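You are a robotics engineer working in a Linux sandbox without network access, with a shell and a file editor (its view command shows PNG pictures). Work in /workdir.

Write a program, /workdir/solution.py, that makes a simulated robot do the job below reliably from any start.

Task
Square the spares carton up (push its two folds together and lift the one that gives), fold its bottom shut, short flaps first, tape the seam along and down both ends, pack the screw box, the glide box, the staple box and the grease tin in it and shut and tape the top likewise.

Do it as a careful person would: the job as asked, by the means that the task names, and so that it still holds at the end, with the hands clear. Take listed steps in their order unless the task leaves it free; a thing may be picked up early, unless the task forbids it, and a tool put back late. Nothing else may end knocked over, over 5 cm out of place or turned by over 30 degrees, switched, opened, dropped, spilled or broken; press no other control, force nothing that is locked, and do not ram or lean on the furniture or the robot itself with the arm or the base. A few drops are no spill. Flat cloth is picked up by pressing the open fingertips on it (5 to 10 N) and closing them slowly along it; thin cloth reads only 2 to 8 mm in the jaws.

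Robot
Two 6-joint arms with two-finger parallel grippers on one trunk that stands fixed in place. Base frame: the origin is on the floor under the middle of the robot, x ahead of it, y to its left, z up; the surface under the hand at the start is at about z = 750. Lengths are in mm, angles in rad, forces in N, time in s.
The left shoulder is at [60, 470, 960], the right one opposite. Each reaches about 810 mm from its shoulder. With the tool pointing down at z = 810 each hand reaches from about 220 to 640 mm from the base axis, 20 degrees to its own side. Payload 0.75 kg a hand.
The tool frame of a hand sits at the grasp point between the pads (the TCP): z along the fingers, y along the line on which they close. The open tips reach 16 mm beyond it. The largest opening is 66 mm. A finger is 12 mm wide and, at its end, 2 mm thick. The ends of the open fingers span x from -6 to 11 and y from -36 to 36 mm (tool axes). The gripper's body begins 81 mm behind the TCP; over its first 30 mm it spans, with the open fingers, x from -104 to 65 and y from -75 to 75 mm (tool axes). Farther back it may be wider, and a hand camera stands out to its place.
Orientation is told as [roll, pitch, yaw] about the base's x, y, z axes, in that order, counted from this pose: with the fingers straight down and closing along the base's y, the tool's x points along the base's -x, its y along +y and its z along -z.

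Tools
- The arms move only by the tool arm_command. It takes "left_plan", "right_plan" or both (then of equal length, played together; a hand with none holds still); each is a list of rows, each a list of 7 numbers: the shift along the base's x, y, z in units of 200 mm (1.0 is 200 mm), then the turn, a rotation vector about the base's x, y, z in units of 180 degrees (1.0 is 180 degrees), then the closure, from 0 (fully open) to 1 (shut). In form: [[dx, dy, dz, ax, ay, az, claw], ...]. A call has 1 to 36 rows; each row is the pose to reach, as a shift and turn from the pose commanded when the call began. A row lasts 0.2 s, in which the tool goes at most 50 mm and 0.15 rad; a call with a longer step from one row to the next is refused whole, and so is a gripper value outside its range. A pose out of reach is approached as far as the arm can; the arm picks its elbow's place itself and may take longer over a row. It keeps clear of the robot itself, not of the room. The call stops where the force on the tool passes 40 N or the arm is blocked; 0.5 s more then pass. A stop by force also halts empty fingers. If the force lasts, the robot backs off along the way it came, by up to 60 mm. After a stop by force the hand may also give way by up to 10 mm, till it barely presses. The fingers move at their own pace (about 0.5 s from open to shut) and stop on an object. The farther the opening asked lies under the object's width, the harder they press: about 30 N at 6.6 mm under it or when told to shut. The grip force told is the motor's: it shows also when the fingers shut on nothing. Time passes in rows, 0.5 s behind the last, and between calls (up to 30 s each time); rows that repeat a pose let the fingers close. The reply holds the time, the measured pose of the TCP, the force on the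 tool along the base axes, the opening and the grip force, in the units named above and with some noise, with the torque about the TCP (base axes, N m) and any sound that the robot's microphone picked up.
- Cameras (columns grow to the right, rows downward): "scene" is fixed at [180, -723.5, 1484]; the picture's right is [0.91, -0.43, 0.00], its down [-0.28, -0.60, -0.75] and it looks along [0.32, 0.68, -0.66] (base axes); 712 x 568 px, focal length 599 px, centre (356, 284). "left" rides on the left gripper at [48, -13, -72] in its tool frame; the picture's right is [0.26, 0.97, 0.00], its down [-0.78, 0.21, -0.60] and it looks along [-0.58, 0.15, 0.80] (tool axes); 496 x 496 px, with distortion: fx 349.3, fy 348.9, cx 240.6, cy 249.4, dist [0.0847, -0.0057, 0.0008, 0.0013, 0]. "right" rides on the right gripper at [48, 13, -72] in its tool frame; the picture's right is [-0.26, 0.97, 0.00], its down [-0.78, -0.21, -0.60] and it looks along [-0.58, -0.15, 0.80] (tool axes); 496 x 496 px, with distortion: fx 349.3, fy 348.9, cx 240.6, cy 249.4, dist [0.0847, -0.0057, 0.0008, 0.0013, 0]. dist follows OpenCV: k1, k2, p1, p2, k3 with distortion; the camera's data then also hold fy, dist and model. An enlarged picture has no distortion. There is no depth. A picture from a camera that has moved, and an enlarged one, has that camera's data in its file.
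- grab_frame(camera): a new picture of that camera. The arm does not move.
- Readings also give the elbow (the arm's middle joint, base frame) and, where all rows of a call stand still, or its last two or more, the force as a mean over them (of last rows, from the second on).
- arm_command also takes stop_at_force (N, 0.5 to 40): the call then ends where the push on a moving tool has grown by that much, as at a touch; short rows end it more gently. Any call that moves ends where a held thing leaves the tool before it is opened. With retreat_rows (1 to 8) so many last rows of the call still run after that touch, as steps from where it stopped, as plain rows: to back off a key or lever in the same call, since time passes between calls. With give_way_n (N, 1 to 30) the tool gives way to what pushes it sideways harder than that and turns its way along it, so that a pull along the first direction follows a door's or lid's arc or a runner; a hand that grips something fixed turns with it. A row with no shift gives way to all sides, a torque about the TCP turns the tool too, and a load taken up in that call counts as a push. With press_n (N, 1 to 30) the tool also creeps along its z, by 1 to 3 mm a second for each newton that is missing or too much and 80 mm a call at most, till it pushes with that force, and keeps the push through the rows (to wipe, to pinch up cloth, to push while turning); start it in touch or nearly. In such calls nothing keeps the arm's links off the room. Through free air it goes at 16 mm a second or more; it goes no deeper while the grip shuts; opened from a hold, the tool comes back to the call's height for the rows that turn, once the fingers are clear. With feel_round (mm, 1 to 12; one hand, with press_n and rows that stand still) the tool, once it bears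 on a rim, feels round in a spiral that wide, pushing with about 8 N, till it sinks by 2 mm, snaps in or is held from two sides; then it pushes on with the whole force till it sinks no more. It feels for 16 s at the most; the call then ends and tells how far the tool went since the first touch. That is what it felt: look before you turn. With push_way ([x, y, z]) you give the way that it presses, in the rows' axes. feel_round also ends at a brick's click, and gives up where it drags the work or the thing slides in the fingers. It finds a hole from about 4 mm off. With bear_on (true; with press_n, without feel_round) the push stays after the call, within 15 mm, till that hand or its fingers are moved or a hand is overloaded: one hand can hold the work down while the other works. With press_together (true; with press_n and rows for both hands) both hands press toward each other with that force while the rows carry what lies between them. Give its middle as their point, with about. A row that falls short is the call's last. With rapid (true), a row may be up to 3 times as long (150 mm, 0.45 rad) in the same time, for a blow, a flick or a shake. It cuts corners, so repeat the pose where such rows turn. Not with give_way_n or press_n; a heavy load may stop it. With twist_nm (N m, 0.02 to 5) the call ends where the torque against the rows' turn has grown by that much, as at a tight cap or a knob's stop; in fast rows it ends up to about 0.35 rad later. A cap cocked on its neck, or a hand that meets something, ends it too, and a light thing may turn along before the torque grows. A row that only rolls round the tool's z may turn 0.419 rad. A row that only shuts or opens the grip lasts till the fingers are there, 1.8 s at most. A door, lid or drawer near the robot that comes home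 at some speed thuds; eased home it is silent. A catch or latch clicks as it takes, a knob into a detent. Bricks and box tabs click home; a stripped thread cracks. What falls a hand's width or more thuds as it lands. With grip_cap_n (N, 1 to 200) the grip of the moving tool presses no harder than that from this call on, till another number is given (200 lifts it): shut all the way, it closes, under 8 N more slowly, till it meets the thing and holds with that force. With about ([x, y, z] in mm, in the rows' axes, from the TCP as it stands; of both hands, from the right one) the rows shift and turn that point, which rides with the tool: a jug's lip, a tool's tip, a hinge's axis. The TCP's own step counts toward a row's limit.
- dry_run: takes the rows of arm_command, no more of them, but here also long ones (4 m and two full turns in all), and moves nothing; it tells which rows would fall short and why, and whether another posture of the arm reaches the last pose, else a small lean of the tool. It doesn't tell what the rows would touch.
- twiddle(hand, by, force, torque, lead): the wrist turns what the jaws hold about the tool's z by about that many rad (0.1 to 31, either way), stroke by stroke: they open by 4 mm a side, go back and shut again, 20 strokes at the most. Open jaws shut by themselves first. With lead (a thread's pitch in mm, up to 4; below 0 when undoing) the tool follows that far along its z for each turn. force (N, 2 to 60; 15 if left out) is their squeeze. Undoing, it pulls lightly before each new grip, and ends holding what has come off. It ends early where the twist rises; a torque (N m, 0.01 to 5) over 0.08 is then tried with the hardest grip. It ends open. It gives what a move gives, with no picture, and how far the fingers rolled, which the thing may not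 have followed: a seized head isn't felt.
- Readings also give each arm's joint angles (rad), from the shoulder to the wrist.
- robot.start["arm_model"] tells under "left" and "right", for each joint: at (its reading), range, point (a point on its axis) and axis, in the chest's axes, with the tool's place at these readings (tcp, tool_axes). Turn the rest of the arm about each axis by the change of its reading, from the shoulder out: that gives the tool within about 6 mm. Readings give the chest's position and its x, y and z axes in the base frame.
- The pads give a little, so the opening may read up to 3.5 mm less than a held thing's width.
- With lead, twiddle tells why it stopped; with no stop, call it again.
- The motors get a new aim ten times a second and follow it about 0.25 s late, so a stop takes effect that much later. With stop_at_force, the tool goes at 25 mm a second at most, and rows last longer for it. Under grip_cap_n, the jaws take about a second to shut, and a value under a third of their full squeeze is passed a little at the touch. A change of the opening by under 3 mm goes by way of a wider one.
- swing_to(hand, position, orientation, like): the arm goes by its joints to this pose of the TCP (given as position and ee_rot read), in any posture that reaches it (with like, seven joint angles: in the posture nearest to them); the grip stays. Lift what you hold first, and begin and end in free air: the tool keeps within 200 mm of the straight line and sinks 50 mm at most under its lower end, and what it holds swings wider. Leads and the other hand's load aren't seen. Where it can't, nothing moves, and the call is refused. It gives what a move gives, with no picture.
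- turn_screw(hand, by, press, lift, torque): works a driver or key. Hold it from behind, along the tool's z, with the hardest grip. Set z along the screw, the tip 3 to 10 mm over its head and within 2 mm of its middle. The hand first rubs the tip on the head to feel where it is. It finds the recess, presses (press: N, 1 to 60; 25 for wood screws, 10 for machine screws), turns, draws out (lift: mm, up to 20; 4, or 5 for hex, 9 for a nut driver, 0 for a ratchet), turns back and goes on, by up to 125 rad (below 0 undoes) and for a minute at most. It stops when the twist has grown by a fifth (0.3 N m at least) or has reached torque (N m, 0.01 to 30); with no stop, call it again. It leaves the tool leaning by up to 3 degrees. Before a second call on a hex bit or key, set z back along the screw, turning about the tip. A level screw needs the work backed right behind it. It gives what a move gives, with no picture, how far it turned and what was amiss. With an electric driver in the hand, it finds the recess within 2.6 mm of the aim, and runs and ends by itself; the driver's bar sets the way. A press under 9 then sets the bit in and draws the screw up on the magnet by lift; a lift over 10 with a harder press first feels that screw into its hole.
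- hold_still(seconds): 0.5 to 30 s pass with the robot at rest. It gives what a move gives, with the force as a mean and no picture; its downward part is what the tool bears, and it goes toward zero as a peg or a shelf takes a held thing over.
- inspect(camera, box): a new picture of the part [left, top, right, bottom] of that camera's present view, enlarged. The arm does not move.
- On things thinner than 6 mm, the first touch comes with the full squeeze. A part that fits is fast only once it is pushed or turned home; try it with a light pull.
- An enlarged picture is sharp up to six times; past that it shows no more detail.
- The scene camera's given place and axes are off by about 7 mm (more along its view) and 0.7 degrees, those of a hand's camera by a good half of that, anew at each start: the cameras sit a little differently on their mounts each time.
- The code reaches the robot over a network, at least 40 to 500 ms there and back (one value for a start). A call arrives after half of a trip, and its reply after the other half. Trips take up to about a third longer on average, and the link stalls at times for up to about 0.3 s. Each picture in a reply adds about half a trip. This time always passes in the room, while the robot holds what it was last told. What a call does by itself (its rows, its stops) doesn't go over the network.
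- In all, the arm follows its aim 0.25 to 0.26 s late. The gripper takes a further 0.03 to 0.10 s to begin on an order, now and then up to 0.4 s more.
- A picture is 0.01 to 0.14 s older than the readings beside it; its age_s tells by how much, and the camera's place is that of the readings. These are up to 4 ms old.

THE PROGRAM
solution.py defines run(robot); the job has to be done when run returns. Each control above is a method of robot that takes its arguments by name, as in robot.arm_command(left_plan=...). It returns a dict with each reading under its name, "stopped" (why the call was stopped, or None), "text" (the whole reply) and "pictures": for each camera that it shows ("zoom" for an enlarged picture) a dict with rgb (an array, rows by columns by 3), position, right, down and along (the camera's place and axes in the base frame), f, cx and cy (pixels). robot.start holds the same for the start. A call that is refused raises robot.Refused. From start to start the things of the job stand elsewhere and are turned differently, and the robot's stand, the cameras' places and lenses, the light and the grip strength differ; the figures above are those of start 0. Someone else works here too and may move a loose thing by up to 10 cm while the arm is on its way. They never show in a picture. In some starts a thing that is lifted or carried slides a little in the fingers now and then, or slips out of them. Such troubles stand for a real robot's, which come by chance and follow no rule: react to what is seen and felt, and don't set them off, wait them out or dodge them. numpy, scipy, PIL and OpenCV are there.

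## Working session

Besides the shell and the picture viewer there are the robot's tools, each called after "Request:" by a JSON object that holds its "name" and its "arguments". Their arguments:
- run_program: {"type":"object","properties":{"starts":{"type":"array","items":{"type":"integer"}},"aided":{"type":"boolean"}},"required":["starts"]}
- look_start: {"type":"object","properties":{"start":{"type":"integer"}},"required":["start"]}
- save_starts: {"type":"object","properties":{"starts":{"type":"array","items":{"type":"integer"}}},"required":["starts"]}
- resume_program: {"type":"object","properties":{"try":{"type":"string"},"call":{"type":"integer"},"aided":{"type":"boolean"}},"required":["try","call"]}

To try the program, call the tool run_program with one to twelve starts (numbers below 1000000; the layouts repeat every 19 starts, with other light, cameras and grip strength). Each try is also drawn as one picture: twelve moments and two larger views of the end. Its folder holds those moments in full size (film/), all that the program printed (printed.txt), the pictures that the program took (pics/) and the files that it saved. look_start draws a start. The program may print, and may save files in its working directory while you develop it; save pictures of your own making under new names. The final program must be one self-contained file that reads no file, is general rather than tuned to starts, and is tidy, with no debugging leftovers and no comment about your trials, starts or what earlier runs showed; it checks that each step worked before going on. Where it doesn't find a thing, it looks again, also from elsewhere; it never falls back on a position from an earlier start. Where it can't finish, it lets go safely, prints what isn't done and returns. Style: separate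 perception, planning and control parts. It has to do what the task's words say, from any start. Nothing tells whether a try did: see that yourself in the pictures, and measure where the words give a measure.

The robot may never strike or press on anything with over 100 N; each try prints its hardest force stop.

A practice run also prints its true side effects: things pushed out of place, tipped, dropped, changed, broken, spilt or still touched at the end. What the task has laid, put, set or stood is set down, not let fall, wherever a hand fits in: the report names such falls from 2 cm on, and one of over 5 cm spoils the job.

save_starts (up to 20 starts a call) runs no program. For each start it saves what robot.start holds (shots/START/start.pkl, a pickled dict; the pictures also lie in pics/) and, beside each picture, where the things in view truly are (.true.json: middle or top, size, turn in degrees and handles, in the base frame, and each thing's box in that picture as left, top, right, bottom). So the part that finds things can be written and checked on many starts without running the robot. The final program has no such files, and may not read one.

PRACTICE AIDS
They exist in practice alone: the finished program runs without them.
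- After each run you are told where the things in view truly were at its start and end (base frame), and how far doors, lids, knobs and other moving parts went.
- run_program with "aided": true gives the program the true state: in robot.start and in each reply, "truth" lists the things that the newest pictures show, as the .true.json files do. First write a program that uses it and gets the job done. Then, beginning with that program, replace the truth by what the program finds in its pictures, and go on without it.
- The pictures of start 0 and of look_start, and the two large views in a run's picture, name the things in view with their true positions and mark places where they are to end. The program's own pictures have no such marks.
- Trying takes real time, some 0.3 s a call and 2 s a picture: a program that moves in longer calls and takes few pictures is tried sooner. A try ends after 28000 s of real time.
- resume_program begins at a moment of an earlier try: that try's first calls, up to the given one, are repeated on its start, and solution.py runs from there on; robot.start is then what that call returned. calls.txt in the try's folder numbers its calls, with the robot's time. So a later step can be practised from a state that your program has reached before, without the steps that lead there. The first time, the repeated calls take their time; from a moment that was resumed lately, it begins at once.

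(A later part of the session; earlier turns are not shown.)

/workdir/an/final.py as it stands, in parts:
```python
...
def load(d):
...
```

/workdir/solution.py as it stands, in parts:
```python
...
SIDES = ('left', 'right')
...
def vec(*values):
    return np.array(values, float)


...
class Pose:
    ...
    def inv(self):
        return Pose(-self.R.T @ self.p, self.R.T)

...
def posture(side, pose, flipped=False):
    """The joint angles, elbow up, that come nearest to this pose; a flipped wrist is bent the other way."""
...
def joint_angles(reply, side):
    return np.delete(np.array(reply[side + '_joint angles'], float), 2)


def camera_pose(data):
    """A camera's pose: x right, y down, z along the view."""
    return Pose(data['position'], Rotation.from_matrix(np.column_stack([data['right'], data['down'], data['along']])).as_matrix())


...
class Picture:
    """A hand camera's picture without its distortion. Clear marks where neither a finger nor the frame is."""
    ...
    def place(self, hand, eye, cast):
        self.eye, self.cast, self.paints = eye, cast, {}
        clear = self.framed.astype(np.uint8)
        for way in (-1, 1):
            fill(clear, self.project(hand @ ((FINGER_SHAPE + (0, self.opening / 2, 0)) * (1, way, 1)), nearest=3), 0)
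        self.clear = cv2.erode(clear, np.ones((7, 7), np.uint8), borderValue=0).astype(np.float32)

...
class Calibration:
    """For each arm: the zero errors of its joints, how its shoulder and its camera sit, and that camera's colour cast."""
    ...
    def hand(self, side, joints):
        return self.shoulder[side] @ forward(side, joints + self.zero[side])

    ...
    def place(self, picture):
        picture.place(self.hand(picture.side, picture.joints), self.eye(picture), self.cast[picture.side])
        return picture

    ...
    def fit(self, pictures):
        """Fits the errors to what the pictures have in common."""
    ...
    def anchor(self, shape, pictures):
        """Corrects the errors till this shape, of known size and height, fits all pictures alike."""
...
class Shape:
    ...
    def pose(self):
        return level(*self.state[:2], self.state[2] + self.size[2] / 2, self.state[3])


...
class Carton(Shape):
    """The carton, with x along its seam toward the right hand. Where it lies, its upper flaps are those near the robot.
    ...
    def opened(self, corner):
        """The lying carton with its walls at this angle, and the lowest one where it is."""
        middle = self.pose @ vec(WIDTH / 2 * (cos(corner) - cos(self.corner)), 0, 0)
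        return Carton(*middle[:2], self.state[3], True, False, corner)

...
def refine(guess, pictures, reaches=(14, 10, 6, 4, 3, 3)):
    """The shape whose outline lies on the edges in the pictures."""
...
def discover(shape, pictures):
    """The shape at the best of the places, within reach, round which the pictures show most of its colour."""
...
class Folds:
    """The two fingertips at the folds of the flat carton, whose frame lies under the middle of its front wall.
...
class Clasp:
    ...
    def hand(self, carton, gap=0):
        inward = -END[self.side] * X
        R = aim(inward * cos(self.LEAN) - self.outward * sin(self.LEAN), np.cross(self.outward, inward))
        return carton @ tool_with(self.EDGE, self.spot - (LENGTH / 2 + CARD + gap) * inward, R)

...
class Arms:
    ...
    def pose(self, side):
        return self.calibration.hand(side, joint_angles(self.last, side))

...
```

Request:
{"name": "resume_program", "arguments": {"try": "107_start150", "call": 49}}

```text
start 150: the program ran to its end; ended at 112 s after 3 calls; force stops 0; side effects: carton back is still touched; picture: runs/108_start150/film.png
truly, at the start (base frame, mm): spares carton middle [379.0, -100.0, 752.0], turned -90.0 degrees; screw box middle [328.0, 226.0, 771.0], turned -90.0 degrees; spares carton inside top [337.0, -100.0, 828.0], turned -90.0 degrees; glide box middle [432.0, 134.0, 781.0], turned -90.0 degrees; staple box middle [330.0, 134.0, 768.0], turned -90.0 degrees; grease tin middle [432.0, 226.0, 774.0], turned -90.0 degrees; spares carton left bottom flap middle [297.0, -65.0, 758.0], turned to 0.0 degrees (shut 90.0, open 0.0); spares carton front bottom flap middle [293.0, -100.0, 752.0], turned to 0.0 degrees (shut 90.0, open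 0.0); spares carton left wall middle [379.0, -65.0, 758.0], turned to 2.0 degrees (shut 90.0, open 0.0); picking tray middle [380.0, 180.0, 757.0], turned -90.0 degrees; spares carton back bottom flap middle [293.0, -250.0, 761.0], turned to 0.0 degrees (shut 90.0, open 0.0); spares carton back wall middle [380.0, -250.0, 761.0], turned to 178.0 degrees (shut 90.0, open 0.0); spares carton left top flap middle [462.0, -65.0, 758.0], turned to 0.0 degrees (shut 90.0, open 0.0); spares carton front top flap middle [466.0, -100.0, 752.0], turned to 0.0 degrees (shut 90.0, open 0.0); spares carton back top flap middle [466.0, -250.0, 761.0], turned to 0.0 degrees (shut 90.0, open 0.0); cross-head screwdriver middle [616.0, 200.0, 764.0], turned -95.0 degrees
truly, at the end (base frame, mm): spares carton middle [326.0, -118.0, 752.0], turned -83.0 degrees; spares carton inside top [285.0, -124.0, 829.0], turned -83.0 degrees; glide box middle [432.0, 134.0, 781.0], turned -90.0 degrees; grease tin middle [432.0, 226.0, 774.0], turned -90.0 degrees; spares carton back bottom flap middle [260.0, -278.0, 761.0], turned to 0.0 degrees (shut 90.0, open 0.0); spares carton back wall middle [346.0, -267.0, 761.0], turned to 178.0 degrees (shut 90.0, open 0.0); spares carton left wall middle [322.0, -84.0, 758.0], turned to 2.0 degrees (shut 90.0, open 0.0); spares carton left bottom flap middle [240.0, -94.0, 758.0], turned to 0.0 degrees (shut 90.0, open 0.0); spares carton front bottom flap middle [241.0, -129.0, 752.0], turned to 0.1 degrees (shut 90.0, open 0.0); spares carton left top flap middle [404.0, -73.0, 758.0], turned to 0.0 degrees (shut 90.0, open 0.0); spares carton back top flap middle [431.0, -256.0, 761.0], turned to 0.0 degrees (shut 90.0, open 0.0); spares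 carton front top flap middle [412.0, -107.0, 752.0], turned to 0.2 degrees (shut 90.0, open 0.0); picking tray middle [380.0, 180.0, 757.0], turned -90.0 degrees; red tape gun middle [410.0, -530.0, 779.0], turned 0.0 degrees; cross-head screwdriver middle [616.0, 200.0, 764.0], turned -95.0 degrees; carton leaflet middle [720.0, -210.0, 963.0], turned -90.0 degrees
truly, parts that move: spares carton left bottom flap turns from 90 (shut) to 0 (open) degrees: 0 at the start, 0 to 0 on the way, 0 at the end; spares carton front bottom flap turns from 90 (shut) to 0 (open) degrees: 0 at the start, 0 to 0.1 on the way, 0.1 at the end; spares carton left wall turns from 90 (shut) to 0 (open) degrees: 2 at the start, 2 to 2 on the way, 2 at the end; spares carton back bottom flap turns from 90 (shut) to 0 (open) degrees: 0 at the start, 0 to 0 on the way, 0 at the end; spares carton back wall turns from 90 (shut) to 0 (open) degrees: 178 at the start, 178 to 178 on the way, 178 at the end; spares carton left top flap turns from 90 (shut) to 0 (open) degrees: 0 at the start, 0 to 0 on the way, 0 at the end; spares carton front top flap turns from 90 (shut) to 0 (open) degrees: 0 at the start, 0 to 0.2 on the way, 0.2 at the end; spares carton back top flap turns from 90 (shut) to 0 (open) degrees: 0 at the start, 0 to 0 on the way, 0 at the end
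```

Request:
{"name": "resume_program", "arguments": {"try": "107_start150", "call": 46}}

```text
start 150: the program ran to its end; ended at 106 s after 3 calls; force stops 0; side effects: carton back is still touched; picture: runs/109_start150/film.png
truly, at the start (base frame, mm): spares carton middle [379.0, -100.0, 752.0], turned -90.0 degrees; screw box middle [328.0, 226.0, 771.0], turned -90.0 degrees; spares carton inside top [337.0, -100.0, 828.0], turned -90.0 degrees; glide box middle [432.0, 134.0, 781.0], turned -90.0 degrees; staple box middle [330.0, 134.0, 768.0], turned -90.0 degrees; grease tin middle [432.0, 226.0, 774.0], turned -90.0 degrees; spares carton left bottom flap middle [297.0, -65.0, 758.0], turned to 0.0 degrees (shut 90.0, open 0.0); spares carton front bottom flap middle [293.0, -100.0, 752.0], turned to 0.0 degrees (shut 90.0, open 0.0); spares carton left wall middle [379.0, -65.0, 758.0], turned to 2.0 degrees (shut 90.0, open 0.0); picking tray middle [380.0, 180.0, 757.0], turned -90.0 degrees; spares carton back bottom flap middle [293.0, -250.0, 761.0], turned to 0.0 degrees (shut 90.0, open 0.0); spares carton back wall middle [380.0, -250.0, 761.0], turned to 178.0 degrees (shut 90.0, open 0.0); spares carton left top flap middle [462.0, -65.0, 758.0], turned to 0.0 degrees (shut 90.0, open 0.0); spares carton front top flap middle [466.0, -100.0, 752.0], turned to 0.0 degrees (shut 90.0, open 0.0); spares carton back top flap middle [466.0, -250.0, 761.0], turned to 0.0 degrees (shut 90.0, open 0.0); cross-head screwdriver middle [616.0, 200.0, 764.0], turned -95.0 degrees
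truly, at the end (base frame, mm): spares carton middle [380.0, -99.0, 752.0], turned -90.0 degrees; spares carton inside top [338.0, -99.0, 828.0], turned -90.0 degrees; glide box middle [432.0, 134.0, 781.0], turned -90.0 degrees; staple box middle [330.0, 134.0, 768.0], turned -90.0 degrees; spares carton left wall middle [380.0, -64.0, 758.0], turned to 2.0 degrees (shut 90.0, open 0.0); spares carton back wall middle [379.0, -249.0, 761.0], turned to 178.0 degrees (shut 90.0, open 0.0); spares carton left bottom flap middle [297.0, -64.0, 758.0], turned to 0.0 degrees (shut 90.0, open 0.0); spares carton back bottom flap middle [293.0, -249.0, 761.0], turned to 0.0 degrees (shut 90.0, open 0.0); spares carton front bottom flap middle [293.0, -99.0, 752.0], turned to 0.0 degrees (shut 90.0, open 0.0); spares carton left top flap middle [462.0, -64.0, 758.0], turned to 0.0 degrees (shut 90.0, open 0.0); spares carton back top flap middle [466.0, -249.0, 761.0], turned to 0.0 degrees (shut 90.0, open 0.0); spares carton front top flap middle [466.0, -99.0, 752.0], turned to 0.0 degrees (shut 90.0, open 0.0); picking tray middle [380.0, 180.0, 757.0], turned -90.0 degrees; red tape gun middle [410.0, -530.0, 779.0], turned 0.0 degrees; cross-head screwdriver middle [616.0, 200.0, 764.0], turned -95.0 degrees; screw middle [690.0, 169.0, 769.0], turned -159.0 degrees
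truly, parts that move: spares carton left bottom flap turns from 90 (shut) to 0 (open) degrees: 0 at the start, 0 to 0 on the way, 0 at the end; spares carton front bottom flap turns from 90 (shut) to 0 (open) degrees: 0 at the start, 0 to 0 on the way, 0 at the end; spares carton left wall turns from 90 (shut) to 0 (open) degrees: 2 at the start, 2 to 2 on the way, 2 at the end; spares carton back bottom flap turns from 90 (shut) to 0 (open) degrees: 0 at the start, 0 to 0 on the way, 0 at the end; spares carton back wall turns from 90 (shut) to 0 (open) degrees: 178 at the start, 178 to 178 on the way, 178 at the end; spares carton left top flap turns from 90 (shut) to 0 (open) degrees: 0 at the start, 0 to 0 on the way, 0 at the end; spares carton front top flap turns from 90 (shut) to 0 (open) degrees: 0 at the start, 0 to 0 on the way, 0 at the end; spares carton back top flap turns from 90 (shut) to 0 (open) degrees: 0 at the start, 0 to 0 on the way, 0 at the end
```

Request:
{"name": "resume_program", "arguments": {"try": "107_start146", "call": 50}}

```text
start 146: the program ran to its end; ended at 114 s after 3 calls; force stops 0; side effects: carton right is still touched; carton left is still touched; picture: runs/110_start146/film.png
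truly, at the start (base frame, mm): spares carton middle [434.0, -67.0, 752.0], turned -83.0 degrees; screw box middle [504.0, 346.0, 771.0], turned 114.0 degrees; spares carton inside top [392.0, -72.0, 828.0], turned -83.0 degrees; glide box middle [372.0, 388.0, 781.0], turned 114.0 degrees; staple box middle [465.0, 429.0, 768.0], turned 114.0 degrees; grease tin middle [409.0, 304.0, 774.0], turned 114.0 degrees; spares carton left bottom flap middle [348.0, -43.0, 758.0], turned to 0.0 degrees (shut 90.0, open 0.0); spares carton front bottom flap middle [348.0, -78.0, 752.0], turned to 0.0 degrees (shut 90.0, open 0.0); spares carton left wall middle [429.0, -32.0, 758.0], turned to 2.0 degrees (shut 90.0, open 0.0); spares carton back bottom flap middle [367.0, -227.0, 761.0], turned to 0.0 degrees (shut 90.0, open 0.0); picking tray middle [438.0, 367.0, 757.0], turned 114.0 degrees; spares carton right bottom flap middle [375.0, -261.0, 754.0], turned to -0.0 degrees (shut 90.0, open 0.0); spares carton back wall middle [453.0, -216.0, 761.0], turned to 178.0 degrees (shut 90.0, open 0.0); spares carton left top flap middle [511.0, -22.0, 758.0], turned to 0.0 degrees (shut 90.0, open 0.0); spares carton front top flap middle [520.0, -56.0, 752.0], turned to 0.0 degrees (shut 90.0, open 0.0); spares carton right wall middle [457.0, -251.0, 754.0], turned to 2.0 degrees (shut 90.0, open 0.0)
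truly, at the end (base frame, mm): spares carton middle [394.0, -63.0, 771.0], turned -89.0 degrees; screw box middle [504.0, 346.0, 771.0], turned 114.0 degrees; glide box middle [372.0, 388.0, 781.0], turned 114.0 degrees; staple box middle [465.0, 429.0, 768.0], turned 114.0 degrees; grease tin middle [409.0, 304.0, 774.0], turned 114.0 degrees; spares carton right wall middle [397.0, -244.0, 807.0], turned to 2.0 degrees (shut 90.0, open 0.0); spares carton left wall middle [394.0, -27.0, 772.0], turned to 2.0 degrees (shut 90.0, open 0.0); spares carton back wall middle [396.0, -208.0, 807.0], turned to 178.0 degrees (shut 90.0, open 0.0); spares carton right top flap middle [479.0, -243.0, 807.0], turned to -0.0 degrees (shut 90.0, open 0.0); spares carton right bottom flap middle [314.0, -245.0, 807.0], turned to -0.0 degrees (shut 90.0, open 0.0); spares carton left top flap middle [476.0, -26.0, 772.0], turned to 0.0 degrees (shut 90.0, open 0.0); spares carton left bottom flap middle [311.0, -28.0, 772.0], turned to 0.0 degrees (shut 90.0, open 0.0); spares carton back top flap middle [482.0, -207.0, 808.0], turned to 0.0 degrees (shut 90.0, open 0.0); spares carton back bottom flap middle [310.0, -210.0, 807.0], turned to 0.0 degrees (shut 90.0, open 0.0); spares carton front bottom flap middle [308.0, -64.0, 771.0], turned to 0.0 degrees (shut 90.0, open 0.0); red tape gun middle [460.0, -480.0, 779.0], turned 0.0 degrees
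truly, parts that move: spares carton left bottom flap turns from 90 (shut) to 0 (open) degrees: 0 at the start, 0 to 0 on the way, 0 at the end; spares carton front bottom flap turns from 90 (shut) to 0 (open) degrees: 0 at the start, 0 to 0 on the way, 0 at the end; spares carton left wall turns from 90 (shut) to 0 (open) degrees: 2 at the start, 2 to 2 on the way, 2 at the end; spares carton back bottom flap turns from 90 (shut) to 0 (open) degrees: 0 at the start, 0 to 0 on the way, 0 at the end; spares carton right bottom flap turns from 90 (shut) to 0 (open) degrees: -0 at the start, -0 to -0 on the way, -0 at the end; spares carton back wall turns from 90 (shut) to 0 (open) degrees: 178 at the start, 178 to 178 on the way, 178 at the end; spares carton left top flap turns from 90 (shut) to 0 (open) degrees: 0 at the start, 0 to 0 on the way, 0 at the end; spares carton front top flap turns from 90 (shut) to 0 (open) degrees: 0 at the start, 0 to 0 on the way, 0 at the end
```

```bash
cd /workdir && cat old/src_107/*.py > solution.py; cat > an/tips.py <<'E'
from lib import *
def cal(d,S0):
    C=Calibration(S0); out=[]
    for f in sorted(glob.glob(d+'/pics/*.png'),key=lambda f:int(os.path.basename(f).split('_')[0]))[:19]:
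        n,side=os.path.basename(f)[:-4].split('_')[:2]
        if side not in SIDES or int(n)==0: continue
        p=json.load(open(f[:-3]+'json')); q=posture(side,camera_pose(p)@C.mount[side].inv())
        out.append(C.place(Picture({**p,'rgb':cv2.imread(f)[:,:,::-1]},side,q,66)))
    C.fit(out); flat=discover(Carton(0,0,-90,True,False,2),out)
    for _ in range(2): C.anchor(flat,out); flat=refine(flat.opened(2),out)
    return C,flat
S0=pickle.load(open(sorted(glob.glob('/workdir/runs/086*/start.pkl'))[0],'rb'))
for src,probes in (('107_start150',('109','108')),('107_start146',('110',)),('102_start142',('104','105'))):
    C,flat=cal('/workdir/runs/'+src,S0); print(src,'front wall',flat.opened(90).pose.p,flat.pose.yaw)
    for p in probes:
        r=pickle.load(open(glob.glob(f'/workdir/runs/{p}_*/probe.pkl')[0],'rb'))[0]
        L,R=(C.hand(s,joint_angles(r,s)) for s in SIDES)
        print('  ',p,'L',L@vec(3,-2,16),r['left_ft_force'],'R',R@Folds.RIGHT_TIP,r['right_ft_force'])
E
./py an/tips.py
```

```text
107_start150 front wall [ 380.87 -100.98  828.5 ] -89.93900501279252
   109 L [353.49  13.   752.25] [-6.2, 8.1, 2.3] R [ 351.47 -360.42  761.37] [-1.4, -1.6, 1.7]
   108 L [285.63 -12.06 759.05] [-3.1, 4.0, -0.9] R [ 302.89 -340.76  763.87] [0.9, 0.9, 2.8]
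107_start146 front wall [429.29 -65.19 828.5 ] -82.78034716273346
   110 L [391.32  47.18 752.43] [1.7, 15.7, 4.4] R [ 391.23 -315.94  822.51] [0.3, -20.7, -4.6]
102_start142 front wall [331.1    0.37 828.5 ] -89.87824325912578
   104 L [321.72 111.64 753.97] [-0.2, 18.1, 4.9] R [ 325.11 -253.46  820.45] [-0.4, -22.2, -5.2]
   105 L [322.26 110.93 752.45] [-2.1, 20.1, 4.1] R [ 324.69 -253.81  817.86] [-0.3, -22.8, -5.4]
```

```bash
cd /workdir && cp old/src_102/*.py src/ && cat src/*.py > solution.py && python3 -m py_compile solution.py; python3 - <<'E'
import ast,re,collections
s=open('/workdir/solution.py').read(); t=ast.parse(s)
words=collections.Counter(re.findall(r'[A-Za-z_]\w*',s))
names=[n.name for n in ast.walk(t) if isinstance(n,(ast.FunctionDef,ast.ClassDef))]
names+=[x.id for n in ast.walk(t) if isinstance(n,ast.Assign) for g in n.targets for x in ast.walk(g) if isinstance(x,ast.Name)]
names+=[(a.asname or a.name) for n in ast.walk(t) if isinstance(n,(ast.Import,ast.ImportFrom)) for a in n.names]
print('unused:',sorted({n for n in names if words[n]<2 and not n.startswith('__')}))
E
grep -nEi "truth|\bopen\(|pickle|imwrite|imread|debug|todo|trial|layout|\bruns?\b|sleep|print\(" solution.py; sed -n 1,30p solution.py
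```

```text
unused: []
610:                run = np.arange(spacing / 2, lengths.sum(), spacing)
611:                edge = np.searchsorted(np.cumsum(lengths), run)
612:                a, b, share = ring[edge], np.roll(ring, -1)[edge], 1 - (np.cumsum(lengths)[edge] - run) / lengths[edge]
780:    """Straight up to this height, across with an even run of the joints, and straight down."""
1633:    def run(self):
1638:        print('Not done: ' + ', '.join(step[0] for step in steps) if steps else 'The carton is packed, shut and taped.')
1653:                print(f'Trouble on try {count + 1} to {name}: {trouble}')
1683:                print(f'Trouble in letting go: {trouble}')
1859:def run(robot):
1860:    Job(robot).run()
"""Squares a flat carton up, folds and tapes its bottom, packs four items in it, and folds and tapes its top.

Perception calibrates the arms from the hand cameras' pictures, and fits the outlines of the things to them.
Planning turns what was seen into hand poses. Control moves the soft arms along these, and the job at the end
repeats each step till a fresh look shows it done.
"""

import contextlib
import copy
import functools
import itertools
import math
from types import SimpleNamespace

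import cv2
import numpy as np
from scipy.spatial.transform import Rotation

# ======================================================================================
# Geometry. Lengths are in mm; angles are in degrees, but for joints and rotation vectors.
# ======================================================================================

X, Y, Z = np.eye(3)
TABLE = 750.0
TOOL_DOWN = np.diag([-1.0, 1.0, -1.0])
SIDES = ('left', 'right')
END, OTHER = {'left': -1, 'right': 1}, {'left': 'right', 'right': 'left'}


class Trouble(Exception):
```

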